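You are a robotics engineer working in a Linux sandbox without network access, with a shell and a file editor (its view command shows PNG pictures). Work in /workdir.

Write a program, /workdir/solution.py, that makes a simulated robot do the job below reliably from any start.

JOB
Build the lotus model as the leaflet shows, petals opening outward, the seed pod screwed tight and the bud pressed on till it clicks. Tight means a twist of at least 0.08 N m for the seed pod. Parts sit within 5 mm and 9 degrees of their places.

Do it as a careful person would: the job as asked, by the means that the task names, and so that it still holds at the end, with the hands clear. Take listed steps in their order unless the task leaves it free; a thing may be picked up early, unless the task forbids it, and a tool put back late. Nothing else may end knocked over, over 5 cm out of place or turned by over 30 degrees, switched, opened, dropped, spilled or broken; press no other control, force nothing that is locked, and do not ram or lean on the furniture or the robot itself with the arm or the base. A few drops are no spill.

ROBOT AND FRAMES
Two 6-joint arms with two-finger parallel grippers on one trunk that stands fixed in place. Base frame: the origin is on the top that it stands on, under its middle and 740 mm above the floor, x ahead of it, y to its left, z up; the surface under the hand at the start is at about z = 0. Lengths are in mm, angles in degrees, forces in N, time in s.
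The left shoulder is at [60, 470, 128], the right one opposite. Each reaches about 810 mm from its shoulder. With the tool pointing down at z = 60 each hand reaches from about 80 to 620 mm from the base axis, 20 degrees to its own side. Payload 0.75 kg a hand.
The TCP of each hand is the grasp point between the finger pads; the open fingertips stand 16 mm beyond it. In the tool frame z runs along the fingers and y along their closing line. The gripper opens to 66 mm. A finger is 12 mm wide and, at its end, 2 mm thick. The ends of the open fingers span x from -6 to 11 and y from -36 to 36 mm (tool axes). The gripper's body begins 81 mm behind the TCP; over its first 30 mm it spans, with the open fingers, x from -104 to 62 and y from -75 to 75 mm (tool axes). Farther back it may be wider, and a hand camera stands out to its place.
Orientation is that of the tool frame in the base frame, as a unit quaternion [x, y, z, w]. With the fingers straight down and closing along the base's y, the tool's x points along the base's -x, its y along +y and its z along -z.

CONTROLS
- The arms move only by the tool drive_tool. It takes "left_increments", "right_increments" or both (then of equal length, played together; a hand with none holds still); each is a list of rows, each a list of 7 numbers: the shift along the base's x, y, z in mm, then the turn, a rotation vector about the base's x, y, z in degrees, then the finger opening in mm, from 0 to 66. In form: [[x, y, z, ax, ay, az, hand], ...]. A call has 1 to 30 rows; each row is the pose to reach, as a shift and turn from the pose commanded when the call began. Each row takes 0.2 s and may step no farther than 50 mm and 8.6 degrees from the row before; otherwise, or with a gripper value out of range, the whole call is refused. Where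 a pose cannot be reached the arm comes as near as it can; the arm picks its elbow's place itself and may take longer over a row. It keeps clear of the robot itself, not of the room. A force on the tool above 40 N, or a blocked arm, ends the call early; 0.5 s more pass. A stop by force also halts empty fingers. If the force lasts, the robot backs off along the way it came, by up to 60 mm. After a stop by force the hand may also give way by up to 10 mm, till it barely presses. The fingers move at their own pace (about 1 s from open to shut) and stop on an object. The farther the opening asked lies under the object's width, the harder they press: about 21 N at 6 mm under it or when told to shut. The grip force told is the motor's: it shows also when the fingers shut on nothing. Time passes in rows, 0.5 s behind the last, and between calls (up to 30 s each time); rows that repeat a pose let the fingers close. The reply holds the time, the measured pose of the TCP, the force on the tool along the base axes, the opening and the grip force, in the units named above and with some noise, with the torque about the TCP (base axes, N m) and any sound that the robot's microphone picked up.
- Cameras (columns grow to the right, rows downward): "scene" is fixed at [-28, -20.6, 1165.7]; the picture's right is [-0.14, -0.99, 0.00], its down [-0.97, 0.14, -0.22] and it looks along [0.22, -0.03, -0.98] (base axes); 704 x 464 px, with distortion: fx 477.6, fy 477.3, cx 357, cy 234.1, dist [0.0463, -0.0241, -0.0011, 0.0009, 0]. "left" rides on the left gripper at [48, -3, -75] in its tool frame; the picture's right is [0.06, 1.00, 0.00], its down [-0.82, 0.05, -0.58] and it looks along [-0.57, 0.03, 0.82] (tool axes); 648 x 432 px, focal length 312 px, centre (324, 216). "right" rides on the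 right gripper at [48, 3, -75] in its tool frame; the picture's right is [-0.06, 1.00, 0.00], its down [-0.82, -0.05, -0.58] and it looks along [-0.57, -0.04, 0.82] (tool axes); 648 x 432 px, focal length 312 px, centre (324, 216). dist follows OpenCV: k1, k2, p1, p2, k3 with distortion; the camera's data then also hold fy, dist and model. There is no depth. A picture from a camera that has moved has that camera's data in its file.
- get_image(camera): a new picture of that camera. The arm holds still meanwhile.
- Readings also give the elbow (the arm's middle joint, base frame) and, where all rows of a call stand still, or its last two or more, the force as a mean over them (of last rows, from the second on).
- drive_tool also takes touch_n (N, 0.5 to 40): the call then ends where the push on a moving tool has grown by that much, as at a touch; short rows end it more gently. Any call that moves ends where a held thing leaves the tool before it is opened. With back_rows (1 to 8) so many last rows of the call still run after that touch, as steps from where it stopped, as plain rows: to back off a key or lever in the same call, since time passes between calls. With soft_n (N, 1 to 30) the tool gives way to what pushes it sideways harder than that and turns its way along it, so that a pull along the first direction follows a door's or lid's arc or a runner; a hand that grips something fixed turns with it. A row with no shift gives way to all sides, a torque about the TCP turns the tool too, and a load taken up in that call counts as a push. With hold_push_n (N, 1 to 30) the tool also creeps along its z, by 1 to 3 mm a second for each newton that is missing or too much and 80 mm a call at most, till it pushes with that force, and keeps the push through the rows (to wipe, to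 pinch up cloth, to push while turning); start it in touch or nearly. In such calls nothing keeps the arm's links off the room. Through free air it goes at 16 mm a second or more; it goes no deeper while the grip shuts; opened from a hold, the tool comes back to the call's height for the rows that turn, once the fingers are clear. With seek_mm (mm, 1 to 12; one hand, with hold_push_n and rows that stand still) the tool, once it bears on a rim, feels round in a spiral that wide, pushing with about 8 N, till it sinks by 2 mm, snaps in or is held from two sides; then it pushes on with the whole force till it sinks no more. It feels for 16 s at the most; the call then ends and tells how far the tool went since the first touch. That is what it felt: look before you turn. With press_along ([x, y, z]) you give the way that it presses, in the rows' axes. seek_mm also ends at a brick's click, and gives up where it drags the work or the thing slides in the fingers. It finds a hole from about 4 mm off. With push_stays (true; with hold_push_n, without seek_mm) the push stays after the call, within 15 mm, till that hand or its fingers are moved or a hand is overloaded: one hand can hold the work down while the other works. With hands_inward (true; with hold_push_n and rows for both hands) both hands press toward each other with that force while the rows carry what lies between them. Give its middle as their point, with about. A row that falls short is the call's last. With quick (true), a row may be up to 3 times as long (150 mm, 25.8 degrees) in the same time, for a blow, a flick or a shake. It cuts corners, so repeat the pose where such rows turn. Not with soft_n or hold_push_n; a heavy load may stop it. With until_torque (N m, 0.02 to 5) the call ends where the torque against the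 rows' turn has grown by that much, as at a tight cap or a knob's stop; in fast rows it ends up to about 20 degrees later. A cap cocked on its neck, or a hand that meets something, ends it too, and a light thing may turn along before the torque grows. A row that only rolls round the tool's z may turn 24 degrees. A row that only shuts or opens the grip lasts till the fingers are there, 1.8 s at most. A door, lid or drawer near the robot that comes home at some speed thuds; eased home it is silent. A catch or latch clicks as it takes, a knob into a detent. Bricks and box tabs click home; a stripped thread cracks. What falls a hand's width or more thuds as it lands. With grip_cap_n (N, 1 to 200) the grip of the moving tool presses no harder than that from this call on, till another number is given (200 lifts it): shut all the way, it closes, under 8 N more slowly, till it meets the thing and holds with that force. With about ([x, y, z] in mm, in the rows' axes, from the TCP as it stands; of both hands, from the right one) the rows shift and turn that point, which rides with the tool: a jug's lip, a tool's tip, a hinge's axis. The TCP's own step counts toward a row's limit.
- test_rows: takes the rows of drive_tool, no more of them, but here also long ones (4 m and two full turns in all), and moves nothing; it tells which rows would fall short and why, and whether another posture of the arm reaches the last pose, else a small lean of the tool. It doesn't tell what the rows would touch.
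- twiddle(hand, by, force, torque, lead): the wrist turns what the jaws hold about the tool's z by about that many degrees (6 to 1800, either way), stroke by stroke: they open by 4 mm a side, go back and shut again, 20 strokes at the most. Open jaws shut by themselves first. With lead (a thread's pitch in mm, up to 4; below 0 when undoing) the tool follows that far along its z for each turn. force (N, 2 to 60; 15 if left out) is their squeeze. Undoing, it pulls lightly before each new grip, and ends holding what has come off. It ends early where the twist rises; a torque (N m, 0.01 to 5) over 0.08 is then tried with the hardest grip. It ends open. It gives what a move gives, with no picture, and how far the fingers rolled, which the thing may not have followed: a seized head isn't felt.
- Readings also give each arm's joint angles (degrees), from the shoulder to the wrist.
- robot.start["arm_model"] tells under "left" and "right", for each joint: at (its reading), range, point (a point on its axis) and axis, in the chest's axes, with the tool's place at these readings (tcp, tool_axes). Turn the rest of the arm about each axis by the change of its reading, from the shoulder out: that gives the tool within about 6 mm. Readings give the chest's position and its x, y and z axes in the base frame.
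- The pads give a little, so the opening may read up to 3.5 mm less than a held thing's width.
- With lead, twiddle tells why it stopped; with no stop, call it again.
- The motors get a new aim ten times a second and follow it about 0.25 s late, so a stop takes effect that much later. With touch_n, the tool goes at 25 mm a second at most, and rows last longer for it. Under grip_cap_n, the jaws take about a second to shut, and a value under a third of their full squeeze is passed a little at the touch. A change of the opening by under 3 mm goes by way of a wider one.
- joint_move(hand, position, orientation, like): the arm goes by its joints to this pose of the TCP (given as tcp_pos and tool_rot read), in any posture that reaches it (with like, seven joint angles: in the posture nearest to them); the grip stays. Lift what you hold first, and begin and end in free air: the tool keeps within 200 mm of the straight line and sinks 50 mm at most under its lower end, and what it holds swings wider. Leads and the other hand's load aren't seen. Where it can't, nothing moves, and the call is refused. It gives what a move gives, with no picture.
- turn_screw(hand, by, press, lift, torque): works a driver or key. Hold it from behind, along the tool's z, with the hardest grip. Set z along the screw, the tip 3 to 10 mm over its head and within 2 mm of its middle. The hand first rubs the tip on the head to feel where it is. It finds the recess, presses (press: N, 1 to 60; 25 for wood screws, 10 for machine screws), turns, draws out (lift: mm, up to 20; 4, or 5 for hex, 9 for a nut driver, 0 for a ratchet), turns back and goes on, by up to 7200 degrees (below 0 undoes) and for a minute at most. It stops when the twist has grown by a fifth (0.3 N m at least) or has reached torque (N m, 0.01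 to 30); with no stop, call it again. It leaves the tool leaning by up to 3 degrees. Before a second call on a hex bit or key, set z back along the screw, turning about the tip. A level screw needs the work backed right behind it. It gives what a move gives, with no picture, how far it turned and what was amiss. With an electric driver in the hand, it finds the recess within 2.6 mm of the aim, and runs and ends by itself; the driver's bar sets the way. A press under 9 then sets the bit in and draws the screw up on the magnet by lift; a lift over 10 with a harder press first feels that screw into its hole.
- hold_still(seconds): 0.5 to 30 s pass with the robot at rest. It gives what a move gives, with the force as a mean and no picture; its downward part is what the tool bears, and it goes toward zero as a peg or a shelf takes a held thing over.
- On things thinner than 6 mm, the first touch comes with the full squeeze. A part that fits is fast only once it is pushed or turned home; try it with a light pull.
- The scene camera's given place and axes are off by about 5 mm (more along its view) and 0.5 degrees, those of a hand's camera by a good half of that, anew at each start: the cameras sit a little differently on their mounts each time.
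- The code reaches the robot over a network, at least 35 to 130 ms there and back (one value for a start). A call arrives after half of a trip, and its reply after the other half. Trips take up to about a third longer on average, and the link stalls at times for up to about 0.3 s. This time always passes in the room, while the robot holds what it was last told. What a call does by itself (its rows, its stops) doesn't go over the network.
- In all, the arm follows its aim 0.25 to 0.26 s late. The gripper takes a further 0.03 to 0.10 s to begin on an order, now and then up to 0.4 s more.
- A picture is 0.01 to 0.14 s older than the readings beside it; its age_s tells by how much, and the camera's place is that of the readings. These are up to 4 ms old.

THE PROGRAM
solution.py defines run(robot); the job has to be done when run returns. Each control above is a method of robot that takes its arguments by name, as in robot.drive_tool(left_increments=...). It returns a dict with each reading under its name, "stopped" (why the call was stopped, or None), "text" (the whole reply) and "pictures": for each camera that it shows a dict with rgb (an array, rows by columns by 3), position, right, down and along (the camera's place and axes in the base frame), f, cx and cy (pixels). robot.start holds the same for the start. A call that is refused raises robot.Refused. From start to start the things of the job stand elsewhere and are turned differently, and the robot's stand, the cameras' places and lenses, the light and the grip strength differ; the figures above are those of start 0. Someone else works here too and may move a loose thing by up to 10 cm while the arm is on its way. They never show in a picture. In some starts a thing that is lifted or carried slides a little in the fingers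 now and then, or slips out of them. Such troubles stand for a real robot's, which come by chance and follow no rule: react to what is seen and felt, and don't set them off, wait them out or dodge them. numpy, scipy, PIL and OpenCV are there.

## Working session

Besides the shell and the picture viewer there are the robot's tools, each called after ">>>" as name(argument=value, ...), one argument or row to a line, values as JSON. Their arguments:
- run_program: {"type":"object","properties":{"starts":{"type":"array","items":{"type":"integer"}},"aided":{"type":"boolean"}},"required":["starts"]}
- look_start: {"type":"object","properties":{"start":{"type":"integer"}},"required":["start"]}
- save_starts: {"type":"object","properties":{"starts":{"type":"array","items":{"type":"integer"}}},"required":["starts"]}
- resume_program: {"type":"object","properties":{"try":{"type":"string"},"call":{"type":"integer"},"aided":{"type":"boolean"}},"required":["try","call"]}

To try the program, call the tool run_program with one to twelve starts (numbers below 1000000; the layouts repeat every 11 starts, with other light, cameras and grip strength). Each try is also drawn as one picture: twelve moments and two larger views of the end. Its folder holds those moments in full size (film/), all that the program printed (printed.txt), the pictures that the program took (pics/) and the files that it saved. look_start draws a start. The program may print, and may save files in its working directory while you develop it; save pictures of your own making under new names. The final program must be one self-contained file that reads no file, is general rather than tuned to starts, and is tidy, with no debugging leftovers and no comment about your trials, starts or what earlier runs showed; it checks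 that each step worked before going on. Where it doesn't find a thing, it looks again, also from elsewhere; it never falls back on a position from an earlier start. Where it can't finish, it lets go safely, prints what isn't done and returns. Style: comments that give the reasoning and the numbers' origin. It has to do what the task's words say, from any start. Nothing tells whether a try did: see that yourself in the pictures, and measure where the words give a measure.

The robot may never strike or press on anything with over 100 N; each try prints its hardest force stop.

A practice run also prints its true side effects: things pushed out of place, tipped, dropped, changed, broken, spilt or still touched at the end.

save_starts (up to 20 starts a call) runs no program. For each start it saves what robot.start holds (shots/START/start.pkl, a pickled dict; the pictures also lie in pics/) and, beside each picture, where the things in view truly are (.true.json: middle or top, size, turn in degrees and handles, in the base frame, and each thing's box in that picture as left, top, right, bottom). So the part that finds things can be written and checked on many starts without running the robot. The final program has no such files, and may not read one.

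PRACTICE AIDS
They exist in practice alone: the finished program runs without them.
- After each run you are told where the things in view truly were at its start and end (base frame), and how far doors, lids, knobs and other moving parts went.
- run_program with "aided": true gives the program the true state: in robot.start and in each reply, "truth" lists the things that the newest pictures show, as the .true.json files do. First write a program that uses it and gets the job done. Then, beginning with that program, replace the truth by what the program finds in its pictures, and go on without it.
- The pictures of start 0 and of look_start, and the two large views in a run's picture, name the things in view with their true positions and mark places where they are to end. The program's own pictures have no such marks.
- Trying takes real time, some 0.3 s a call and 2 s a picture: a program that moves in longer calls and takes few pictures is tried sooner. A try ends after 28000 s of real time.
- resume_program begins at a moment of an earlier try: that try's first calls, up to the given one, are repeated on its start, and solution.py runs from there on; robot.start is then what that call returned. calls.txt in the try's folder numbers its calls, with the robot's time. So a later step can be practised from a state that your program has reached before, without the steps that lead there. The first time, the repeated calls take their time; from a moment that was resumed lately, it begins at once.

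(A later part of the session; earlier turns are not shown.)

>>> run_program(
  starts=[88,89,90,91,92,93,94,95,96,97,98],
)

```text
start 88: the program ran to its end; ended at 2247 s after 1253 calls; force stops 0; side effects: none; picture: runs/022_start88/film.png
truly, at the start (base frame, mm): blue pond base middle [216.0, -109.0, 13.0], turned 16.0 degrees; flower stem middle [363.0, 83.0, 70.0], turned -90.0 degrees; large petal middle [179.0, 48.0, 7.0], turned 43.0 degrees; large petal middle [496.0, 258.0, 3.0], turned -68.0 degrees; large petal middle [315.0, 163.0, 25.0], turned -19.0 degrees; large petal middle [420.0, 359.0, 3.0], turned 1.0 degrees; large petal middle [56.0, 322.0, 3.0], turned 43.0 degrees; large petal middle [150.0, 143.0, 3.0], turned 65.0 degrees; small petal middle [394.0, -452.0, 10.0], turned -171.0 degrees; small petal middle [450.0, -350.0, 3.0], turned 29.0 degrees; small petal middle [226.0, -535.0, 5.0], turned 142.0 degrees; small petal middle [291.0, -498.0, 19.0], turned -112.0 degrees; small petal middle [281.0, -593.0, 3.0], turned -42.0 degrees; small petal middle [356.0, -574.0, 3.0], turned 142.0 degrees; yellow stamen ring middle [300.0, -332.0, 20.0], turned 25.0 degrees; bud stalk middle [391.0, -395.0, 84.0], turned -90.0 degrees
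truly, at the end (base frame, mm): blue pond base middle [216.0, -109.0, 13.0], turned 16.0 degrees; flower stem middle [184.0, -106.0, 64.0], turned 136.0 degrees; large petal middle [200.0, -163.0, 117.0], turned -74.0 degrees; large petal middle [143.0, -148.0, 117.0], turned -134.0 degrees; large petal middle [127.0, -91.0, 117.0], turned 166.0 degrees; large petal middle [242.0, -121.0, 117.0], turned -14.0 degrees; large petal middle [168.0, -48.0, 117.0], turned 106.0 degrees; large petal middle [226.0, -63.0, 117.0], turned 46.0 degrees; small petal middle [176.0, -138.0, 124.0], turned -104.0 degrees; small petal middle [208.0, -129.0, 124.0], turned -44.0 degrees; small petal middle [152.0, -114.0, 124.0], turned -164.0 degrees; small petal middle [192.0, -73.0, 124.0], turned 76.0 degrees; small petal middle [216.0, -97.0, 124.0], turned 16.0 degrees; small petal middle [161.0, -82.0, 124.0], turned 136.0 degrees; yellow stamen ring middle [184.0, -106.0, 112.0], turned -150.0 degrees; bud stalk middle [285.0, -64.0, 78.0], turned -75.0 degrees
The lotus is built.

start 89: the program ran to its end; ended at 2192 s after 1225 calls; force stops 0; side effects: none; picture: runs/022_start89/film.png
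truly, at the start (base frame, mm): blue pond base middle [315.0, 46.0, 13.0], turned -89.0 degrees; flower stem middle [415.0, 285.0, 66.0], turned -96.0 degrees; large petal middle [357.0, 527.0, 7.0], turned -68.0 degrees; large petal middle [368.0, 402.0, 25.0], turned 37.0 degrees; large petal middle [188.0, 388.0, 3.0], turned -119.0 degrees; large petal middle [552.0, 416.0, 3.0], turned -69.0 degrees; large petal middle [209.0, 496.0, 6.0], turned -29.0 degrees; large petal middle [123.0, 35.0, 3.0], turned -4.0 degrees; small petal middle [482.0, -39.0, 3.0], turned -34.0 degrees; small petal middle [326.0, -440.0, 3.0], turned -34.0 degrees; small petal middle [477.0, -198.0, 9.0], turned 154.0 degrees; small petal middle [425.0, -138.0, 32.0], turned 157.0 degrees; small petal middle [395.0, -241.0, 18.0], turned -102.0 degrees; yellow stamen ring middle [166.0, -320.0, 12.0], turned 25.0 degrees; bud stalk middle [441.0, -245.0, 84.0], turned -90.0 degrees; round lotus leaf middle [525.0, -287.0, 33.0], turned -95.0 degrees
truly, at the end (base frame, mm): blue pond base middle [315.0, 46.0, 13.0], turned -89.0 degrees; flower stem middle [326.0, 76.0, 64.0], turned 151.0 degrees; large petal middle [266.0, 75.0, 117.0], turned -179.0 degrees; large petal middle [356.0, 25.0, 117.0], turned -59.0 degrees; large petal middle [385.0, 78.0, 117.0], turned 1.0 degrees; large petal middle [295.0, 127.0, 117.0], turned 121.0 degrees; large petal middle [354.0, 129.0, 117.0], turned 61.0 degrees; large petal middle [297.0, 24.0, 117.0], turned -119.0 degrees; small petal middle [299.0, 58.0, 124.0], turned -149.0 degrees; small petal middle [325.0, 43.0, 124.0], turned -89.0 degrees; small petal middle [297.0, 93.0, 124.0], turned 151.0 degrees; small petal middle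 [298.0, 105.0, 143.0], turned 178.0 degrees; small petal middle [327.0, 110.0, 124.0], turned 91.0 degrees; small petal middle [354.0, 94.0, 124.0], turned 31.0 degrees; yellow stamen ring middle [326.0, 77.0, 112.0], turned 149.0 degrees; bud stalk middle [441.0, -245.0, 84.0], turned -90.0 degrees
~~^^^^^^^^^^^^^^^^^^
  File "solution.py", line 2426, in mount
    self.look_everywhere()
    ~~~~~~~~~~~~~~~~~~~~^^
  File "solution.py", line 2679, in look_everywhere
    if _count['all'] > 2: raise RuntimeError('enough')
                          ^^^^^^^^^^^^^^^^^^^^^^^^^^^^
RuntimeError: enough

start 90: the program ran to its end; ended at 2279 s after 1344 calls; force stops 0; side effects: none; picture: runs/022_start90/film.png
truly, at the start (base frame, mm): blue pond base middle [307.0, -27.0, 13.0], turned -90.0 degrees; flower stem middle [183.0, -22.0, 58.0], turned -92.0 degrees; large petal middle [177.0, 359.0, 3.0], turned -17.0 degrees; large petal middle [287.0, 116.0, 11.0], turned -115.0 degrees; large petal middle [124.0, 161.0, 3.0], turned -10.0 degrees; large petal middle [432.0, 385.0, 11.0], turned 118.0 degrees; large petal middle [480.0, 97.0, 3.0], turned 93.0 degrees; large petal middle [164.0, 284.0, 3.0], turned -166.0 degrees; small petal middle [341.0, -516.0, 3.0], turned 82.0 degrees; small petal middle [288.0, -189.0, 11.0], turned -81.0 degrees; small petal middle [206.0, -460.0, 3.0], turned 85.0 degrees; small petal middle [278.0, -494.0, 3.0], turned -4.0 degrees; small petal middle [399.0, -358.0, 11.0], turned 86.0 degrees; small petal middle [492.0, -396.0, 7.0], turned -176.0 degrees; yellow stamen ring middle [98.0, -210.0, 12.0], turned -4.0 degrees; bud stalk middle [441.0, -345.0, 84.0], turned -90.0 degrees
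truly, at the end (base frame, mm): blue pond base middle [307.0, -27.0, 13.0], turned -90.0 degrees; flower stem middle [319.0, 3.0, 64.0], turned 149.0 degrees; large petal middle [290.0, 55.0, 117.0], turned 119.0 degrees; large petal middle [348.0, -49.0, 117.0], turned -61.0 degrees; large petal middle [349.0, 54.0, 117.0], turned 59.0 degrees; large petal middle [288.0, -48.0, 117.0], turned -121.0 degrees; large petal middle [260.0, 4.0, 117.0], turned 179.0 degrees; large petal middle [379.0, 2.0, 117.0], turned -1.0 degrees; small petal middle [291.0, 21.0, 124.0], turned 149.0 degrees; small petal middle [348.0, 20.0, 124.0], turned 29.0 degrees; small petal middle [318.0, -30.0, 124.0], turned -91.0 degrees; small petal middle [290.0, -13.0, 124.0], turned -151.0 degrees; small petal middle [347.0, -14.0, 124.0], turned -31.0 degrees; small petal middle [320.0, 37.0, 124.0], turned 89.0 degrees; yellow stamen ring middle [319.0, 3.0, 112.0], turned 75.0 degrees; bud stalk middle [331.0, -106.0, 78.0], turned -142.0 degrees
The lotus is built.

start 91: the program ran to its end; ended at 2370 s after 1402 calls; force stops 0; side effects: none; picture: runs/022_start91/film.png
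truly, at the start (base frame, mm): blue pond base middle [293.0, 44.0, 13.0], turned -87.0 degrees; flower stem middle [461.0, 124.0, 58.0], turned -115.0 degrees; large petal middle [209.0, 390.0, 7.0], turned 26.0 degrees; large petal middle [193.0, 282.0, 3.0], turned -74.0 degrees; large petal middle [365.0, 216.0, 11.0], turned -33.0 degrees; large petal middle [325.0, 556.0, 3.0], turned 107.0 degrees; large petal middle [340.0, 327.0, 18.0], turned 166.0 degrees; large petal middle [456.0, 538.0, 3.0], turned 70.0 degrees; small petal middle [461.0, 12.0, 3.0], turned 143.0 degrees; small petal middle [446.0, -401.0, 3.0], turned -158.0 degrees; small petal middle [249.0, -111.0, 11.0], turned -158.0 degrees; small petal middle [189.0, -247.0, 3.0], turned 78.0 degrees; small petal middle [435.0, -283.0, 11.0], turned -4.0 degrees; small petal middle [493.0, -278.0, 3.0], turned 100.0 degrees; yellow stamen ring middle [472.0, -52.0, 12.0], turned -151.0 degrees; bud stalk middle [441.0, -245.0, 84.0], turned -90.0 degrees
truly, at the end (base frame, mm): blue pond base middle [294.0, 44.0, 13.0], turned -88.0 degrees; flower stem middle [304.0, 75.0, 64.0], turned 153.0 degrees; large petal middle [272.0, 125.0, 117.0], turned 123.0 degrees; large petal middle [245.0, 72.0, 117.0], turned -177.0 degrees; large petal middle [339.0, 25.0, 119.0], turned -58.0 degrees; large petal middle [332.0, 128.0, 117.0], turned 63.0 degrees; large petal middle [277.0, 22.0, 117.0], turned -117.0 degrees; large petal middle [364.0, 80.0, 119.0], turned 2.0 degrees; small petal middle [334.0, 61.0, 124.0], turned -27.0 degrees; small petal middle [334.0, 44.0, 122.0], turned 95.0 degrees; small petal middle [274.0, 90.0, 124.0], turned 153.0 degrees; small petal middle [303.0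, 108.0, 124.0], turned 93.0 degrees; small petal middle [276.0, 57.0, 124.0], turned -147.0 degrees; small petal middle [333.0, 92.0, 124.0], turned 33.0 degrees; yellow stamen ring middle [304.0, 75.0, 112.0], turned -102.0 degrees; bud stalk middle [441.0, -245.0, 84.0], turned -90.0 degrees
~~^^^^^^^^^^^^^^^^^^
  File "solution.py", line 2426, in mount
    self.look_everywhere()
    ~~~~~~~~~~~~~~~~~~~~^^
  File "solution.py", line 2679, in look_everywhere
    if _count['all'] > 2: raise RuntimeError('enough')
                          ^^^^^^^^^^^^^^^^^^^^^^^^^^^^
RuntimeError: enough

start 92: the program ran to its end; ended at 1915 s after 1149 calls; force stops 0; side effects: none; picture: runs/022_start92/film.png
truly, at the start (base frame, mm): blue pond base middle [375.0, 80.0, 13.0], turned 176.0 degrees; flower stem middle [413.0, 233.0, 70.0], turned -90.0 degrees; large petal middle [324.0, 460.0, 11.0], turned 109.0 degrees; large petal middle [166.0, 239.0, 3.0], turned -129.0 degrees; large petal middle [320.0, 222.0, 11.0], turned -56.0 degrees; large petal middle [445.0, 459.0, 11.0], turned 73.0 degrees; large petal middle [165.0, 346.0, 3.0], turned 36.0 degrees; large petal middle [486.0, 308.0, 3.0], turned 65.0 degrees; small petal middle [367.0, -442.0, 3.0], turned 70.0 degrees; small petal middle [226.0, -236.0, 6.0], turned 106.0 degrees; small petal middle [435.0, -202.0, 11.0], turned -38.0 degrees; small petal middle [217.0, -57.0, 3.0], turned 159.0 degrees; small petal middle [220.0, -328.0, 6.0], turned 174.0 degrees; small petal middle [236.0, -131.0, 7.0], turned 58.0 degrees; yellow stamen ring middle [326.0, -201.0, 20.0], turned -126.0 degrees; bud stalk middle [441.0, -245.0, 84.0], turned -90.0 degrees
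truly, at the end (base frame, mm): blue pond base middle [375.0, 80.0, 13.0], turned 176.0 degrees; flower stem middle [404.0, 66.0, 64.0], turned 117.0 degrees; large petal middle [354.0, 98.0, 117.0], turned 147.0 degrees; large petal middle [351.0, 39.0, 117.0], turned -153.0 degrees; large petal middle [401.0, 7.0, 117.0], turned -93.0 degrees; large petal middle [454.0, 33.0, 117.0], turned -33.0 degrees; large petal middle [408.0, 125.0, 117.0], turned 87.0 degrees; large petal middle [457.0, 93.0, 117.0], turned 27.0 degrees; small petal middle [422.0, 94.0, 124.0], turned 57.0 degrees; small petal middle [385.0, 39.0, 124.0], turned -123.0 degrees; small petal middle [437.0, 64.0, 124.0], turned -3.0 degrees; small petal middle [389.0, 96.0, 124.0], turned 117.0 degrees; small petal middle [371.0, 68.0, 124.0], turned 177.0 degrees; small petal middle [419.0, 36.0, 124.0], turned -63.0 degrees; yellow stamen ring middle [404.0, 66.0, 112.0], turned -84.0 degrees; bud stalk middle [295.0, 61.0, 78.0], turned -46.0 degrees
The lotus is built.

start 93: the program ran to its end; ended at 2314 s after 1325 calls; force stops 0; side effects: none; picture: runs/022_start93/film.png
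truly, at the start (base frame, mm): blue pond base middle [274.0, 93.0, 13.0], turned 175.0 degrees; flower stem middle [463.0, 104.0, 58.0], turned 78.0 degrees; large petal middle [200.0, 556.0, 3.0], turned 62.0 degrees; large petal middle [412.0, 233.0, 31.0], turned 151.0 degrees; large petal middle [388.0, 321.0, 21.0], turned 0.0 degrees; large petal middle [489.0, 373.0, 6.0], turned -8.0 degrees; large petal middle [323.0, 590.0, 3.0], turned 33.0 degrees; small petal middle [217.0, -327.0, 3.0], turned 71.0 degrees; small petal middle [338.0, -406.0, 3.0], turned -5.0 degrees; small petal middle [187.0, -174.0, 3.0], turned 175.0 degrees; small petal middle [312.0, -72.0, 10.0], turned -133.0 degrees; small petal middle [488.0, -325.0, 6.0], turned -25.0 degrees; yellow stamen ring middle [523.0, -211.0, 12.0], turned 122.0 degrees; bud stalk middle [441.0, -245.0, 84.0], turned -90.0 degrees; round lotus leaf middle [413.0, -86.0, 41.0], turned -86.0 degrees; seed pod middle [336.0, 442.0, 24.0], turned 54.0 degrees
truly, at the end (base frame, mm): blue pond base middle [274.0, 93.0, 13.0], turned 175.0 degrees; flower stem middle [302.0, 79.0, 64.0], turned -124.0 degrees; large petal middle [253.0, 113.0, 117.0], turned 146.0 degrees; large petal middle [356.0, 105.0, 117.0], turned 26.0 degrees; large petal middle [297.0, 20.0, 117.0], turned -94.0 degrees; large petal middle [249.0, 53.0, 117.0], turned -154.0 degrees; large petal middle [352.0, 46.0, 117.0], turned -34.0 degrees; large petal middle [307.0, 138.0, 117.0], turned 86.0 degrees; small petal middle [285.0, 53.0, 125.0], turned -124.0 degrees; small petal middle [321.0, 106.0, 124.0], turned 56.0 degrees; small petal middle [336.0, 77.0, 124.0], turned -4.0 degrees; small petal middle [288.0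, 109.0, 124.0], turned 116.0 degrees; small petal middle [272.0, 36.0, 123.0], turned -124.0 degrees; small petal middle [269.0, 82.0, 124.0], turned 176.0 degrees; yellow stamen ring middle [303.0, 79.0, 112.0], turned 42.0 degrees; bud stalk middle [441.0, -245.0, 84.0], turned -90.0 degrees
~~^^^^^^^^^^^^^^^^^^
  File "solution.py", line 2426, in mount
    self.look_everywhere()
    ~~~~~~~~~~~~~~~~~~~~^^
  File "solution.py", line 2679, in look_everywhere
    if _count['all'] > 2: raise RuntimeError('enough')
                          ^^^^^^^^^^^^^^^^^^^^^^^^^^^^
RuntimeError: enough

start 94: the program ran to its end; ended at 2124 s after 1245 calls; force stops 0; side effects: none; picture: runs/022_start94/film.png
truly, at the start (base frame, mm): blue pond base middle [328.0, -40.0, 13.0], turned -90.0 degrees; flower stem middle [495.0, 368.0, 58.0], turned -153.0 degrees; large petal middle [187.0, 118.0, 3.0], turned -100.0 degrees; large petal middle [237.0, 455.0, 3.0], turned 179.0 degrees; large petal middle [433.0, 56.0, 3.0], turned -13.0 degrees; large petal middle [126.0, 299.0, 3.0], turned -23.0 degrees; large petal middle [409.0, 431.0, 6.0], turned 98.0 degrees; large petal middle [425.0, 257.0, 11.0], turned 83.0 degrees; small petal middle [448.0, -164.0, 9.0], turned -128.0 degrees; small petal middle [199.0, -77.0, 3.0], turned 148.0 degrees; small petal middle [341.0, -289.0, 11.0], turned -136.0 degrees; small petal middle [204.0, -334.0, 3.0], turned -78.0 degrees; small petal middle [449.0, -457.0, 10.0], turned -163.0 degrees; small petal middle [380.0, -501.0, 7.0], turned 109.0 degrees; yellow stamen ring middle [522.0, -314.0, 12.0], turned -90.0 degrees; bud stalk middle [441.0, -345.0, 84.0], turned -90.0 degrees
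truly, at the end (base frame, mm): blue pond base middle [328.0, -40.0, 13.0], turned -90.0 degrees; flower stem middle [340.0, -10.0, 64.0], turned 91.0 degrees; large petal middle [369.0, 42.0, 117.0], turned 61.0 degrees; large petal middle [309.0, 40.0, 117.0], turned 121.0 degrees; large petal middle [371.0, -61.0, 117.0], turned -59.0 degrees; large petal middle [400.0, -10.0, 117.0], turned 1.0 degrees; large petal middle [281.0, -11.0, 117.0], turned -179.0 degrees; large petal middle [311.0, -62.0, 117.0], turned -119.0 degrees; small petal middle [341.0, -44.0, 124.0], turned -89.0 degrees; small petal middle [311.0, 6.0, 124.0], turned 151.0 degrees; small petal middle [368.0, 7.0, 124.0], turned 31.0 degrees; small petal middle [312.0, -28.0, 124.0], turned -149.0 degrees; small petal middle [369.0, -26.0, 124.0], turned -29.0 degrees; small petal middle [339.0, 23.0, 124.0], turned 91.0 degrees; yellow stamen ring middle [340.0, -10.0, 112.0], turned -75.0 degrees; bud stalk middle [352.0, -119.0, 78.0], turned -67.0 degrees
The lotus is built.

start 95: the program ran to its end; ended at 2537 s after 1410 calls; force stops 0; side effects: none; picture: runs/022_start95/film.png
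truly, at the start (base frame, mm): blue pond base middle [393.0, 66.0, 13.0], turned -3.0 degrees; flower stem middle [413.0, 233.0, 70.0], turned -90.0 degrees; large petal middle [530.0, 561.0, 3.0], turned 119.0 degrees; large petal middle [531.0, 376.0, 3.0], turned 134.0 degrees; large petal middle [337.0, 201.0, 10.0], turned -101.0 degrees; large petal middle [334.0, 601.0, 3.0], turned 75.0 degrees; large petal middle [396.0, 349.0, 18.0], turned 19.0 degrees; large petal middle [200.0, 380.0, 3.0], turned -120.0 degrees; small petal middle [313.0, -240.0, 11.0], turned -88.0 degrees; small petal middle [226.0, 48.0, 3.0], turned 122.0 degrees; small petal middle [498.0, -225.0, 6.0], turned -169.0 degrees; small petal middle [333.0, -166.0, 11.0], turned -179.0 degrees; small petal middle [212.0, -369.0, 6.0], turned 29.0 degrees; small petal middle [198.0, -201.0, 3.0], turned -61.0 degrees; yellow stamen ring middle [231.0, -290.0, 16.0], turned 21.0 degrees; bud stalk middle [441.0, -245.0, 84.0], turned -90.0 degrees
truly, at the end (base frame, mm): blue pond base middle [393.0, 66.0, 13.0], turned -3.0 degrees; flower stem middle [363.0, 80.0, 64.0], turned -62.0 degrees; large petal middle [313.0, 111.0, 117.0], turned 148.0 degrees; large petal middle [365.0, 139.0, 117.0], turned 88.0 degrees; large petal middle [361.0, 20.0, 117.0], turned -92.0 degrees; large petal middle [413.0, 48.0, 117.0], turned -32.0 degrees; large petal middle [311.0, 52.0, 117.0], turned -152.0 degrees; large petal middle [416.0, 107.0, 117.0], turned 28.0 degrees; small petal middle [381.0, 108.0, 124.0], turned 58.0 degrees; small petal middle [345.0, 52.0, 124.0], turned -122.0 degrees; small petal middle [348.0, 109.0, 124.0], turned 118.0 degrees; small petal middle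 [366.0, 159.0, 5.0], turned 5.0 degrees; small petal middle [396.0, 78.0, 124.0], turned -2.0 degrees; small petal middle [330.0, 81.0, 124.0], turned 178.0 degrees; yellow stamen ring middle [363.0, 79.0, 112.0], turned -77.0 degrees; bud stalk middle [441.0, -245.0, 84.0], turned -90.0 degrees
Stopped: the fingers did not get round the small petal.
Not done: not mounted: small petal (1); not mounted: bud stalk (1); not mounted: bud (1).

start 96: the program ran to its end; ended at 2001 s after 1180 calls; force stops 0; side effects: none; picture: runs/022_start96/film.png
truly, at the start (base frame, mm): blue pond base middle [375.0, 59.0, 13.0], turned -19.0 degrees; flower stem middle [454.0, 504.0, 58.0], turned -89.0 degrees; large petal middle [341.0, 593.0, 3.0], turned -58.0 degrees; large petal middle [300.0, 386.0, 41.0], turned 0.0 degrees; large petal middle [330.0, 277.0, 11.0], turned -85.0 degrees; large petal middle [197.0, 283.0, 3.0], turned -127.0 degrees; large petal middle [201.0, 376.0, 3.0], turned -154.0 degrees; large petal middle [459.0, 222.0, 9.0], turned -135.0 degrees; small petal middle [203.0, 68.0, 3.0], turned -23.0 degrees; small petal middle [212.0, -286.0, 3.0], turned -55.0 degrees; small petal middle [402.0, -93.0, 12.0], turned -26.0 degrees; small petal middle [387.0, -396.0, 8.0], turned 72.0 degrees; small petal middle [272.0, -400.0, 3.0], turned -34.0 degrees; small petal middle [393.0, -290.0, 19.0], turned 105.0 degrees; yellow stamen ring middle [593.0, -286.0, 12.0], turned -87.0 degrees; bud stalk middle [441.0, -245.0, 84.0], turned -90.0 degrees
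truly, at the end (base frame, mm): blue pond base middle [375.0, 59.0, 13.0], turned -19.0 degrees; flower stem middle [351.0, 81.0, 64.0], turned -140.0 degrees; large petal middle [409.0, 91.0, 117.0], turned 10.0 degrees; large petal middle [292.0, 70.0, 117.0], turned -170.0 degrees; large petal middle [388.0, 35.0, 117.0], turned -50.0 degrees; large petal middle [312.0, 126.0, 117.0], turned 130.0 degrees; large petal middle [371.0, 136.0, 117.0], turned 70.0 degrees; large petal middle [330.0, 25.0, 117.0], turned -110.0 degrees; small petal middle [345.0, 113.0, 124.0], turned 100.0 degrees; small petal middle [325.0, 59.0, 124.0], turned -140.0 degrees; small petal middle [382.0, 70.0, 124.0], turned -20.0 degrees; small petal middle [319.0, 92.0, 124.0], turned 160.0 degrees; small petal middle [376.0, 102.0, 124.0], turned 40.0 degrees; small petal middle [355.0, 48.0, 124.0], turned -80.0 degrees; yellow stamen ring middle [350.0, 81.0, 112.0], turned -96.0 degrees; bud stalk middle [457.0, 56.0, 78.0], turned -133.0 degrees
The lotus is built.

start 97: the program ran to its end; ended at 2020 s after 1147 calls; force stops 0; side effects: none; picture: runs/022_start97/film.png
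truly, at the start (base frame, mm): blue pond base middle [340.0, -36.0, 13.0], turned -91.0 degrees; flower stem middle [512.0, 284.0, 58.0], turned -164.0 degrees; large petal middle [187.0, 214.0, 3.0], turned 82.0 degrees; large petal middle [298.0, 143.0, 11.0], turned -7.0 degrees; large petal middle [232.0, 395.0, 4.0], turned -105.0 degrees; large petal middle [601.0, 328.0, 3.0], turned -84.0 degrees; large petal middle [177.0, 107.0, 3.0], turned 103.0 degrees; large petal middle [418.0, 263.0, 11.0], turned 50.0 degrees; small petal middle [276.0, -237.0, 11.0], turned 144.0 degrees; small petal middle [314.0, -157.0, 21.0], turned 65.0 degrees; small petal middle [425.0, -444.0, 11.0], turned -92.0 degrees; small petal middle [503.0, -346.0, 3.0], turned -5.0 degrees; small petal middle [339.0, -532.0, 3.0], turned 33.0 degrees; small petal middle [222.0, -434.0, 3.0], turned -90.0 degrees; yellow stamen ring middle [567.0, -321.0, 12.0], turned 157.0 degrees; bud stalk middle [441.0, -345.0, 84.0], turned -90.0 degrees
truly, at the end (base frame, mm): blue pond base middle [327.0, -18.0, 13.0], turned -84.0 degrees; flower stem middle [335.0, 13.0, 64.0], turned 36.0 degrees; large petal middle [311.0, -42.0, 117.0], turned -114.0 degrees; large petal middle [370.0, -35.0, 117.0], turned -54.0 degrees; large petal middle [394.0, 19.0, 117.0], turned 6.0 degrees; large petal middle [300.0, 60.0, 117.0], turned 126.0 degrees; large petal middle [276.0, 6.0, 117.0], turned -174.0 degrees; large petal middle [360.0, 67.0, 117.0], turned 66.0 degrees; small petal middle [332.0, 46.0, 124.0], turned 96.0 degrees; small petal middle [366.0, -1.0, 124.0], turned -24.0 degrees; small petal middle [339.0, -20.0, 124.0], turned -84.0 degrees; small petal middle [309.0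, -7.0, 124.0], turned -144.0 degrees; small petal middle [362.0, 33.0, 124.0], turned 36.0 degrees; small petal middle [305.0, 26.0, 124.0], turned 156.0 degrees; yellow stamen ring middle [335.0, 13.0, 112.0], turned -110.0 degrees; bud stalk middle [359.0, -94.0, 78.0], turned -129.0 degrees
The lotus is built.

start 98: the program ran to its end; ended at 2444 s after 1412 calls; force stops 1, the hardest at 40 N; side effects: none; picture: runs/022_start98/film.png
truly, at the start (base frame, mm): blue pond base middle [355.0, 0.0, 13.0], turned -87.0 degrees; flower stem middle [368.0, 186.0, 66.0], turned -172.0 degrees; large petal middle [592.0, 357.0, 3.0], turned 114.0 degrees; large petal middle [299.0, 364.0, 12.0], turned -92.0 degrees; large petal middle [221.0, 47.0, 3.0], turned 99.0 degrees; large petal middle [487.0, 518.0, 3.0], turned 159.0 degrees; large petal middle [471.0, 360.0, 9.0], turned 125.0 degrees; large petal middle [263.0, 154.0, 11.0], turned -122.0 degrees; small petal middle [321.0, -280.0, 13.0], turned 112.0 degrees; small petal middle [183.0, -160.0, 3.0], turned 66.0 degrees; small petal middle [446.0, -465.0, 3.0], turned -85.0 degrees; small petal middle [490.0, -56.0, 3.0], turned 143.0 degrees; small petal middle [295.0, -223.0, 11.0], turned -134.0 degrees; small petal middle [212.0, -227.0, 7.0], turned 2.0 degrees; yellow stamen ring middle [188.0, -327.0, 12.0], turned -77.0 degrees; bud stalk middle [441.0, -295.0, 84.0], turned -90.0 degrees
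truly, at the end (base frame, mm): blue pond base middle [355.0, 0.0, 13.0], turned -87.0 degrees; flower stem middle [366.0, 31.0, 64.0], turned 33.0 degrees; large petal middle [425.0, 33.0, 117.0], turned 3.0 degrees; large petal middle [333.0, 80.0, 117.0], turned 123.0 degrees; large petal middle [398.0, -19.0, 117.0], turned -57.0 degrees; large petal middle [306.0, 28.0, 117.0], turned -177.0 degrees; large petal middle [339.0, -22.0, 117.0], turned -117.0 degrees; large petal middle [393.0, 83.0, 117.0], turned 63.0 degrees; small petal middle [394.0, 49.0, 124.0], turned 33.0 degrees; small petal middle [368.0, -3.0, 124.0], turned -87.0 degrees; small petal middle [338.0, 13.0, 124.0], turned -147.0 degrees; small petal middle [395.0, 15.0, 124.0], turned -27.0 degrees; small petal middle [336.0, 46.0, 124.0], turned 153.0 degrees; small petal middle [364.0, 64.0, 124.0], turned 93.0 degrees; yellow stamen ring middle [366.0, 30.0, 112.0], turned -163.0 degrees; bud stalk middle [384.0, -77.0, 78.0], turned -81.0 degrees
The lotus is built.
```

```bash
cd /workdir; for s in 88 89 90 91 92 93 94 95 96 97 98; do echo == $s; grep -E "DROP|REFOUND|TROUBLE|push [lr]|END" runs/022_start$s/log.txt | grep -v "TROUBLE dropped" | sed 's/where=.*//; s/the commanded pose.*//' | cut -c1-130 | awk 'NR<=19'; done
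```

```text
== 88
 360   701 DROP large [242.  85.  99.] [ 80. 180. 100.]
 376   728 REFOUND large [231. 103.  10.] 0.72 t43
 523   978 DROP large [274. 129. 175.] [121. 215. 175.]
 540  1007 REFOUND large [288. 125.  10.] 0.79 t43
 751  1372 DROP small [173.  36. 241.] [ -2. 152. 242.]
 768  1398 REFOUND small [166. 112.   5.] 0.64 t117
 817  1489 TROUBLE the small petal is not where it was 
 831  1513 REFOUND small [ 337. -565.    3.] 0.90 t67
 941  1688 DROP small [ 363. -620.  289.] [  -4. -533.  284.]
 971  1737 REFOUND
1253  2247 END cpu=207.53 mb=244
== 89
 384   726 DROP large [262. -88. 233.] [133. -65. 233.]
 402   759 REFOUND large [ 251. -123.   16.] 0.75 t143
 590  1078 DROP large [ 273. -128.  184.] [171. -58. 184.]
 608  1110 REFOUND large [ 220. -123.   10.] 0.83 t140
 781  1401 DROP small [ 277. -306.   69.] [351. -59.  71.]
 798  1430 REFOUND small [ 236. -321.    9.] 0.90 t59
 964  1715 DROP small [310. 106. 270.] [-60. -14. 270.]
 995  1763 REFOUND
1128  2010 TROUBLE the small petal was not found 
1220  2182 TROUBLE the small petal was not found 
1225  2192 END cpu=174.82 mb=246
== 90
 374   676 TROUBLE a move was cut short (stopped in row 2 (left hand): the held thing left the tool; 
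 391   706 REFOUND large [228.  45.  23.] 0.82 t149
 420   761 DROP large [277.  24. 189.] [-46. -34. 189.]
 436   784 REFOUND large [177.  66.  11.] 0.82 t140
 593  1035 DROP large [143. 171.  57.] [-190. -174.   56.]
 609  1059 REFOUND large [104. 167.   3.] 0.75 t42
 806  1379 DROP small [ 363. -291.  127.] [266.  55. 125.]
 822  1403 REFOUND small [ 360. -280.   19.] 0.88 t82
 976  1653 TROUBLE the fingers did not get round the small petal 
 992  1678 REFOUND small [ 212. -458.    4.] 0.82 t67
1038  1759 DROP small [378. -83. 206.] [ 59.  65. 205.]
1054  1785 REFOUND small [ 433. -111.    7.] 0.78 t117
1126  1907 TROUBLE the fingers did not get round the small petal 
1141  1932 REFOUND small [ 405. -354.   13.] 0.81 t67
1149  1946 TROUBLE the fingers did not get round the small petal 
1164  1970 REFOUND small [ 404. -354.   13.] 0.81 t67
1172  1986 TROUBLE the fingers did not get round the small petal 
1187  2010 REFOUND small [ 404. -354.   13.] 0.82 t67
1187  2010 push right [ 404. -354.   13.] [ 0. 79.  0.] cost=5.13 lean=20.0
== 91
 385   692 DROP large [288.  54. 177.] [-14.  -7. 179.]
 401   717 REFOUND large [99. 57.  2.] 0.76 t43
 469   826 TROUBLE the large petal has shifted in the hand 
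 595  1025 DROP large [ 235. -139.  267.] [175. -70. 269.]
 613  1055 REFOUND large [214. -55.   9.] 0.80 t140
 622  1073 TROUBLE the fingers did not get round the large petal 
 637  1097 REFOUND large [214. -55.   9.] 0.78 t140
 807  1375 DROP small [ 237. -156.   96.] [193. -67.  98.]
 824  1402 REFOUND small [ 235. -158.    7.] 0.84 t79
 989  1661 DROP small [269. -26. 363.] [ 66. -31. 364.]
1022  1718 REFOUND
1138  1889 TROUBLE the small petal is not where it was 
1175  1954 REFOUND small [ 166. -198.    2.] 0.83 t68
1310  2206 TROUBLE the small petal was not found 
1397  2357 TROUBLE the small petal was not found 
1402  2370 END cpu=223.1 mb=246
== 92
 369   665 DROP large [157.  82.  81.] [218.  11.  81.]
 386   692 REFOUND large [238.  72.   9.] 0.77 t140
 568   982 DROP large [406. 102. 216.] [-27. -30. 217.]
 584  1005 REFOUND large [442. 148.  24.] 0.83 t145
 762  1294 DROP small [ 197. -182.   84.] [159. 269.  89.]
 779  1320 REFOUND small [ 182. -215.    2.] 0.75 t68
 945  1576 DROP small [260. -71. 194.] [107. 152. 196.]
 963  1606 REFOUND small [274. -13.   3.] 0.75 t67
1149  1915 END cpu=189.04 mb=247
== 93
 356   676 DROP large [308.  -8. 224.] [-46. 101. 225.]
 372   697 REFOUND large [308. -27.   3.] 0.74 t43
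 548   975 DROP large [326. -71. 212.] [-64. 160. 212.]
 564  1000 REFOUND large [324. -29.  13.] 0.79 t142
 725  1272 DROP small [ 392. -262.  125.] [-148.  345.  125.]
 757  1325 REFOUND small [347. -49.   5.] 0.75 t67
 762  1343 TROUBLE the small petal is not where it was 
 791  1392 REFOUND
 964  1679 DROP small [277.  47. 209.] [ -7.  46. 209.]
 995  1722 REFOUND
1080  1886 TROUBLE the small petal was not found 
1187  2089 TROUBLE the small petal is not where it was 
1224  2163 REFOUND small [ 165. -203.    4.] 0.79 t67
1325  2314 END cpu=213.3 mb=250
== 94
 411   753 DROP large [267. -22. 236.] [-16. -69. 236.]
 427   777 REFOUND large [112.  71.  11.] 0.91 t140
 575  1019 DROP large [270. 312. 103.] [-351.  -60.  104.]
 591  1046 REFOUND large [234. 329.  14.] 0.80 t60
 767  1336 DROP small [440.  58. 350.] [-98. 104. 352.]
 783  1358 REFOUND small [435.  69.   5.] 0.77 t116
 959  1653 DROP small [ 240. -181.  109.] [143. -96. 109.]
 975  1678 REFOUND small [ 245. -195.    7.] 0.84 t76
1029  1766 TROUBLE no room to reach the small petal 
1044  1787 REFOUND small [434.  68.   5.] 0.77 t117
1049  1799 TROUBLE the fingers did not get round the small petal 
1064  1820 REFOUND small [434.  69.   5.] 0.76 t119
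1073  1836 TROUBLE the fingers did not get round the small petal 
1088  1858 REFOUND small [435.  68.   5.] 0.78 t116
1088  1858 push left [435.  68.   5.] [ 25. -15.   0.] cost=3.38 lean=20.0
1105  1890 REFOUND small [449.  56.   5.] 0.75 t116
1114  1906 TROUBLE the fingers did not get round the small petal 
1129  1928 REFOUND small [449.  56.   6.] 0.74 t118
1245  2124 END cpu=196.74 mb=246
== 95
 339   617 DROP large [358. -14. 211.] [-34. -87. 211.]
 355   638 REFOUND large [322. -96.  11.] 0.85 t42
 534   926 DROP large [405.  99. 222.] [  3.  29. 223.]
 550   949 REFOUND large [475. 216.  11.] 0.79 t35
 747  1268 DROP small [291. 181. 308.] [-109.  108.  308.]
 763  1291 REFOUND small [350. 155.   7.] 0.78 t116
 768  1310 TROUBLE the fingers did not get round the small petal 
 784  1337 REFOUND small [350. 155.   7.] 0.82 t116
 967  1639 DROP small [287.  79. 269.] [-109.    1.  270.]
 983  1665 REFOUND small [128.  44.   4.] 0.73 t69
1039  1763 TROUBLE the fingers did not get round the small petal 
1055  1791 REFOUND small [350. 155.   7.] 0.81 t116
1061  1808 TROUBLE the fingers did not get round the small petal 
1077  1835 REFOUND small [350. 155.   7.] 0.81 t116
1083  1857 TROUBLE the fingers did not get round the small petal 
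1099  1884 REFOUND small [350. 155.   7.] 0.82 t116
1105  1901 TROUBLE the fingers did not get round the small petal 
1121  1929 REFOUND small [350. 155.   7.] 0.81 t116
1127  1946 TROUBLE the fingers did not get round the small petal 
== 96
 325   628 DROP large [298.  71. 186.] [-76. -14. 186.]
 342   656 REFOUND large [283. -12.  10.] 0.73 t140
 351   672 TROUBLE the fingers did not get round the large petal 
 368   702 REFOUND large [282. -12.  10.] 0.79 t139
 519   937 TROUBLE no free way for the right arm 
 524   946 TROUBLE no free way for the right arm 
 555  1006 DROP large [ 262. -135.  166.] [ -40. -220.  167.]
 573  1039 REFOUND large [ 296. -100.   18.] 0.70 t139
 757  1332 DROP small [286. -12. 233.] [-55. -98. 234.]
 788  1378 REFOUND small [339.  42.  34.] 0.72 t121
 932  1616 DROP small [301. -66. 182.] [ -23. -143.  183.]
 948  1641 REFOUND small [297. -61.   6.] 0.90 t75
1180  2000 END cpu=193.88 mb=246
== 97
 376   714 DROP large [152. 124.  48.] [-159. -159.   48.]
 392   739 REFOUND large [193. 121.   3.] 0.78 t42
 560  1014 DROP large [516. 316. 115.] [-311.  222.  119.]
 576  1036 REFOUND large [514. 378.   1.] 0.84 t43
 685  1218 TROUBLE the small petal is not where it was 
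 699  1240 REFOUND small [ 318. -157.    5.] 0.87 t75
 772  1367 DROP small [207. -60. 278.] [  31. -126.  276.]
 789  1397 REFOUND small [206.  -3.   3.] 0.86 t68
 935  1651 DROP small [176. 147. 291.] [-175. -140.  291.]
 951  1676 REFOUND small [181. 320.   3.] 0.74 t68
 963  1716 TROUBLE the small petal has shifted in the hand 
1147  2020 END cpu=236.18 mb=250
== 98
 364   662 DROP large [272. -62. 145.] [ 59. -86. 146.]
 380   686 REFOUND large [213. -99.   9.] 0.77 t140
 482   845 TROUBLE the fingers did not close on the large petal 
 498   871 REFOUND large [ 210. -129.   11.] 0.72 t149
 582  1017 DROP large [321. 111. 324.] [-115.  -26.  324.]
 598  1041 REFOUND large [472.  83.  11.] 0.80 t139
 663  1160 TROUBLE the fingers did not get round the large petal 
 679  1185 REFOUND large [472.  82.  11.] 0.81 t139
 688  1199 TROUBLE the fingers did not get round the large petal 
 704  1223 REFOUND large [472.  82.  11.] 0.80 t139
 712  1237 TROUBLE the fingers did not get round the large petal 
 727  1259 REFOUND large [472.  82.  11.] 0.79 t139
 727  1259 push left [472.  82.  11.] [ -0. -29.   0.] cost=2.88 lean=40.0
 748  1290 REFOUND large [473.  65.  10.] 0.84 t139
 750  1297 TROUBLE no room to reach the large petal 
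 765  1318 REFOUND large [473.  65.  10.] 0.81 t139
 773  1333 TROUBLE the fingers did not get round the large petal 
 788  1352 REFOUND large [473.  65.  11.] 0.81 t139
 808  1390 TROUBLE the large petal is not where it was 
```

```bash
cd /workdir; sed -n '/^ 763/,/^ 790/p' runs/022_start95/log.txt | cut -c1-200 | head -20;  awk '$1>=1030' runs/022_start95/log.txt | grep -E "plan|push|at grasp|TROUBLE|REFOUND" | sed 's/where=.*//' | cut -c1-140 | head -70
```

```text
 763  1291   tray right tray 0.75 95 [ 0.2 -1.  -0.  -0.  -0.  -0.1]
 763  1291   tray left tray 0.73 586 [ 0.  -0.2  0.3  0.1  0.   0. ]
 763  1291 found; missing []
 763  1291 REFOUND small [350. 155.   7.] 0.78 t116
 763  1291 plan left [350. 155.   7.] tab 1 60 -1 2 -18 0 cost=15.45 brushed=0
 766  1306   sight small [np.float64(0.79)] moved=[ 0.9 -0.7 -1.7  0.1 -3.1  1. ]
 768  1310   at grasp 6.63 [-3.34 -2.69  6.59 -0.39 -0.26 -0.47]
 768  1310 TROUBLE the fingers did not get round the small petal where=pick:1947 < take_up:2420 < mount:2431 < build:2475
 784  1337   tray right tray 0.61 116 [ 0.4  0.2  0.  -0.   0.   0.1]
 784  1337   tray left tray 0.75 471 [-0.1  0.1 -0.   0.  -0.  -0. ]
 784  1337 found; missing []
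 784  1337 REFOUND small [350. 155.   7.] 0.82 t116
 784  1337 plan right [ 505. -222.    8.] tab -1 -30 1 5 0 0 cost=16.81 brushed=0
 787  1348   sight small [np.float64(0.94)] moved=[-0.1 -0.5  0.2  1.1  0.4 -0.1]
 789  1352   at grasp 0.82 [-0.49  0.06  0.82 -0.15  0.03  0.04]
 791  1354   gripped tab -1 -30 1 5 0 0 opening=8.1 width=8.85
 793  1356   sight small [np.float64(0.85)] moved=[ 1.5 -0.9  0.5 -2.2  0.7 -0.3]
 793  1356 next right fit=inf relay=6.06 grasp=flat 1 0 at=[ 310. -100.  150.]
 797  1362   sight small [np.float64(0.83)] moved=[-0.8  0.9  1.5  0.  -0.1 -0.6]
 800  1369   sight small [np.float64(0.7)] moved=[ 0.4  0.2 -3.5  2.2 -1.2 -0.2]
1033  1746 plan left [350. 155.   7.] tab 1 60 -1 2 -18 0 cost=21.19 brushed=0
1039  1763   at grasp 6.54 [-3.08 -3.29  6.48 -0.49 -0.32 -0.55]
1039  1763 TROUBLE the fingers did not get round the small petal 
1055  1791 REFOUND small [350. 155.   7.] 0.81 t116
1055  1791 plan left [350. 155.   7.] tab 1 60 -1 2 -18 0 cost=26.76 brushed=0
1061  1808   at grasp 7.13 [-2.66 -2.89  7.03 -0.35 -0.56 -0.4 ]
1061  1808 TROUBLE the fingers did not get round the small petal 
1077  1835 REFOUND small [350. 155.   7.] 0.81 t116
1077  1835 plan left [350. 155.   7.] tab 1 60 -1 2 -18 0 cost=15.55 brushed=0
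1083  1857   at grasp 6.8 [-3.28 -2.85  6.74 -0.26 -0.38 -0.21]
1083  1857 TROUBLE the fingers did not get round the small petal 
1099  1884 REFOUND small [350. 155.   7.] 0.82 t116
1099  1884 plan left [350. 155.   7.] tab 1 60 -1 2 -18 0 cost=20.98 brushed=0
1105  1901   at grasp 6.43 [-3.31 -2.02  6.38 -0.31 -0.31 -0.19]
1105  1901 TROUBLE the fingers did not get round the small petal 
1121  1929 REFOUND small [350. 155.   7.] 0.81 t116
1121  1929 plan left [350. 155.   7.] tab 1 60 -1 2 -18 0 cost=26.93 brushed=0
1127  1946   at grasp 6.93 [-3.15 -2.84  6.87 -0.57 -0.34 -0.11]
1127  1946 TROUBLE the fingers did not get round the small petal 
1143  1974 REFOUND small [350. 155.   6.] 0.82 t116
1143  1974 push left [350. 155.   6.] [25. 14.  0.] cost=6.14 lean=40.0
1149  1998   at grasp 0.34 [-0.44  0.24 -0.14  0.19  0.07  0.16]
1163  2025 REFOUND small [371. 159.   7.] 0.81 t116
1163  2025 plan left [371. 159.   7.] tab 1 60 -1 2 -18 22 cost=15.64 brushed=0
1173  2047   at grasp 2.73 [ 0.36 -1.39  2.79 -0.29  0.5  -0.75]
1173  2047 TROUBLE the fingers did not get round the small petal 
1189  2076 REFOUND small [371. 159.   7.] 0.80 t116
1189  2076 plan left [371. 159.   7.] tab 1 60 -1 2 -18 22 cost=20.89 brushed=0
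1199  2100   at grasp 2.86 [ 0.57 -1.14  2.9  -0.13  0.29 -1.03]
1199  2100 TROUBLE the fingers did not get round the small petal 
1215  2129 REFOUND small [371. 159.   7.] 0.79 t116
1215  2129 plan left [371. 159.   7.] tab 1 60 -1 2 -18 22 cost=26.45 brushed=0
1225  2152   at grasp 2.78 [ 0.71 -1.26  2.88 -0.01  0.65 -0.79]
1225  2152 TROUBLE the fingers did not get round the small petal 
1241  2181 REFOUND small [371. 159.   7.] 0.80 t116
1241  2181 plan left [371. 159.   7.] tab 1 60 -1 2 -18 22 cost=15.34 brushed=0
1251  2209   at grasp 2.63 [ 0.87 -1.44  2.73 -0.2   0.71 -0.62]
1251  2209 TROUBLE the fingers did not get round the small petal 
1267  2238 REFOUND small [371. 159.   7.] 0.80 t116
1267  2238 plan left [371. 159.   7.] tab 1 60 -1 2 -18 22 cost=21.05 brushed=0
1277  2262   at grasp 2.63 [ 1.24 -1.55  2.73 -0.12  0.72 -0.72]
1277  2262 TROUBLE the fingers did not get round the small petal 
1293  2290 REFOUND small [371. 159.   7.] 0.79 t116
1293  2290 plan left [371. 159.   7.] tab 1 60 -1 2 -18 22 cost=26.52 brushed=0
1303  2312   at grasp 2.78 [ 1.02 -1.08  2.81 -0.14  0.24 -0.15]
1303  2312 TROUBLE the fingers did not get round the small petal 
1319  2341 REFOUND small [371. 159.   7.] 0.79 t116
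1319  2341 plan left [371. 159.   7.] tab 1 60 -1 2 -18 22 cost=15.47 brushed=0
1330  2368   at grasp 3.11 [ 0.06 -2.47  3.1  -0.32  0.1   0.01]
1330  2368 TROUBLE the fingers did not get round the small petal 
1346  2396 REFOUND small [371. 159.   7.] 0.80 t116
1346  2396 plan left [371. 159.   7.] tab 1 60 -1 2 -18 22 cost=21.05 brushed=0
1356  2420   at grasp 3.12 [ 0.81 -1.32  3.15 -0.59  0.47 -0.01]
1356  2420 TROUBLE the fingers did not get round the small petal 
1372  2448 REFOUND small [371. 159.   7.] 0.80 t116
1372  2448 plan left [371. 159.   7.] tab 1 60 -1 2 -18 22 cost=26.47 brushed=0
1382  2472   at grasp 2.72 [ 0.82 -1.6   2.79 -0.28  0.53 -0.65]
1382  2472 TROUBLE the fingers did not get round the small petal 
1398  2500 REFOUND small [371. 159.   7.] 0.80 t116
1398  2500 plan left [371. 159.   7.] tab 1 60 -1 2 -18 22 cost=15.48 brushed=0
1408  2529   at grasp 3.0 [ 0.82 -1.48  3.04 -0.54  0.46 -0.21]
1408  2529 TROUBLE the fingers did not get round the small petal 
```

```bash
cd /workdir; cat src/70_grasps.py
```

```text
# ---------------------------------------------------------------- ways to hold a part

class Grasp:
    """The tool's pose in a part's frame, with the part's width there and the opening to come in with.

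    `cost` rates the hold itself; `fitting` rates it for putting the part into the model, None if unfit.
    The hand may come in turned by `askew`, a rotation vector; the part then squares up as the fingers shut.
    Grasps of one name differ only by the part's symmetry.
    """

    def __init__(self, name, point, along, closing, down, bite, width, spare, cost, fitting=None, middle=3.1, askew=(0, 0, 0)):
        rot = spin(askew) @ np.c_[np.cross(closing, along), closing, along]
        down = down @ rot
        # The fingertips end at z = 16 and span x = -2 to 8.2; their leading corner passes the point by `bite`.
        lead = np.clip(down[0] / 0.2, -1, 1)
        inward = np.array([-0.6 * lead, 0, -0.8])
        self.tool = pose(point, rot) @ pose(inward * bite / (inward @ down) - [middle + 5.1 * lead, 0, 16])
        self.name, self.point, self.closing, self.cost, self.fitting = name, point, closing, cost, fitting
        self.width, self.opening = width, min(66, round(width + 2 * spare))


# Where a turned part can be held: the height on it, its width there, the bite, and the least and the
# greatest lean of the tool from straight down the part's axis.  The first place serves for fitting it.
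NECKS = {"leaf": [(54.5, 17.3, 5, 0, 45), (22, 7.8, 6, 90, 150)],
         "stem": [(102.5, 15.8, 6, 0, 45), (45, 12.4, 7, 75, 135)],
         "ring": [(19, 35.6, 12, 0, 30), (6, 24.4, 6, 60, 180)],
         "pod": [(26, 31.7, 8, 0, 135), (4, 19.3, 5, 90, 180)],
         "stalk": [(124, 9.8, 8, 0, 105), (70, 9.8, 6, 60, 120), (14, 9.8, 6, 75, 180)],
         "bud": [(28.5, 33.2, 8, 0, 135), (4.5, 16.9, 5, 90, 180)]}
# Leans in which a part can be fitted, from, best, to.  A lean above zero lowers the camera, so that it sees
# under the part; the pod is turned about the tool's axis and so has to be held right on it.
FITTING_LEANS = {"leaf": (-30, 0, 45), "stem": (-30, 10, 45), "ring": (-15, 5, 30), "pod": (0, 0, 0),
                 "stalk": (0, 25, 30), "bud": (0, 35, 75)}


def round_grasps(kind):
    low, best, high = FITTING_LEANS[kind]
    for k, (height, width, bite, least, most) in enumerate(NECKS[kind]):
        for lean, yaw in itertools.product(range(-165, 181, 15), range(0, 360, 15)):
            if least <= abs(lean) <= most:
                along = flat(yaw) * math.sin(lean * RAD) - Z * math.cos(lean * RAD)
                down = unit(along - Z) if abs(lean) <= 45 else along
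                fitting = ((lean - best) / 30) ** 2 if k == 0 and low <= lean <= high else None
                yield Grasp("round %d %d %d" % (k, lean, yaw % 60 * (kind == "stem")), Z * height, along, flat(yaw + 90), down, bite,
                            width, 6.5, k + 0.3 * abs(math.sin(2 * lean * RAD)), fitting, 0 if (kind, lean) == ("pod", 0) else 3.1)


def blade_grasps(kind):
    """A lying petal is taken across its width or by its tab, and one that stands on its side by its upper rim.
    It is fitted held flat near its tip: only so do the fingers keep off its neighbours, and only so does the
    camera see the slot.  The end of its tab serves to turn it round between the hands."""
    blade, leans = BLADES[kind], (-45, -30, -15, 0, 15, 30, 45)
    # A grip askew is still within the pads' friction, and lets the hand lean aside where room or reach is short.
    # It needs a good bite, though: from the very fingertips the petal would be flicked away.
    for (share, skew), side in itertools.product(((0.45, 0), (0.55, 0), (0.65, 0), (0.55, 22), (0.55, -22)), (1, -1)):
        rim, normal = blade.cut(share, [1])
        middle, closing = rim[0] * [1, 0, 1] - normal * blade.THICK / 2, spin(normal * skew) @ Y
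        for lean, face, bite in itertools.product(leans, (1, -1), (4.8, 8.5) if skew else (3.2, 4.8, 8.5)):
            along = -face * normal * math.cos(lean * RAD) - np.cross(closing, normal) * math.sin(lean * RAD)
            yield Grasp("across %.2f %d %d %d %d %.0f" % (share, skew, side, lean, face, bite), middle, along, side * closing,
                        -face * normal, bite, 2 * rim[0, 1] / math.cos(skew * RAD), 6,
                        (lean / 40) ** 2 + 10 / bite - 1 + 5 * abs(share - 0.55) + abs(skew) / 9)
    for lean, side, face, bite, roll, skew in itertools.product(range(-45, 61, 15), (1, -1), (1, -1), (2.5, 5), (0, 18, -18), (0, 22, -22)):
        along = face * X * math.cos(lean * RAD) + Z * math.sin(lean * RAD)
        hidden = side == face           # the blade then lies behind the fingers, as the camera sees it
        yield Grasp("tab %d %d %d %.0f %d %d" % (side, lean, face, bite, roll, skew), Z * 10, along, side * Y, along, bite, blade.TAB_WIDE,
                    5.5 + abs(skew) / 11, 0.5 + (lean / 45) ** 2 + 5 / bite + (abs(roll) + abs(skew)) / 14 + hidden,
                    askew=roll * np.cross(Y, along) + skew * along)
    for share, edge in itertools.product((0.4, 0.55, 0.7), (1, -1)):
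        (rim, within), _ = blade.cut(share, [edge, 0.7 * edge])
        inward, lengthwise = unit(within - rim), unit(blade.cut(share + 0.03, [edge])[0][0] - blade.cut(share - 0.03, [edge])[0][0])
        lengthwise = unit(lengthwise - inward * (lengthwise @ inward))
        normal = edge * np.cross(inward, lengthwise)
        for lean, steep, side in itertools.product((-30, -15, 0, 15, 30), (0, 10), (1, -1)):
            yield Grasp("rim %.2f %d %d %d %d" % (share, edge, side, lean, steep), rim + 3 * inward - normal * blade.THICK / 2,
                        spin(normal * lean) @ inward, side * normal, inward, 3, 3, 4.5, 2 + (lean / 40) ** 2 + steep / 8,
                        askew=np.cross(normal, inward) * steep)
    for lean, yaw in itertools.product((-40, 0, 40), range(0, 360, 90)):
        along = Z * math.cos(lean * RAD) + flat(yaw + 90) * math.sin(lean * RAD)
        yield Grasp("end %d %d" % (yaw, lean), Z * 6, along, flat(yaw), along, 4.5, blade.TAB_WIDE if yaw % 180 else blade.TAB_THICK, 6.5,
                    (lean / 50) ** 2 + 0.3 * bool(yaw % 180))
    face, normal = blade.cut(0.7, [0])
    for lean, side in itertools.product(range(-60, 61, 15), (1, -1)):
        along = Y * math.sin(lean * RAD) - np.cross(Y, normal) * math.cos(lean * RAD)
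        yield Grasp("flat %d %d" % (side, lean), face[0] - normal * blade.THICK / 2, along, side * normal, along, 6, 3, 6.5,
                    0.5, (lean / 35) ** 2)


@functools.lru_cache(None)
def grasps(kind):
    """All the ways to hold a part in which the open hand stays off it."""
    found, clear = list(round_grasps(kind) if kind in NECKS else blade_grasps(kind)), {}
    for grasp in found:
        if grasp.name not in clear:
            balls = hand_balls(grasp.opening)
            clear[grasp.name] = gaps_to(SHAPES[kind], np.eye(4), apply(grasp.tool, balls[:, :3]), balls[:, 3], 5).min() > 0.8
    return [grasp for grasp in found if clear[grasp.name]]


def hands_clear(between, opening, other_opening, margin=4):
    """Whether two open hands, the second at this pose in the first one's frame, stay apart."""
    if between[2, 2] > 0.3:                    # under about 70 degrees apart their bodies meet
        return False
    ours, theirs = hand_balls(opening), hand_balls(other_opening)
    return (cdist(ours[:, :3], apply(between, theirs[:, :3])) - ours[:, 3:] - theirs[:, 3]).min() > margin
```

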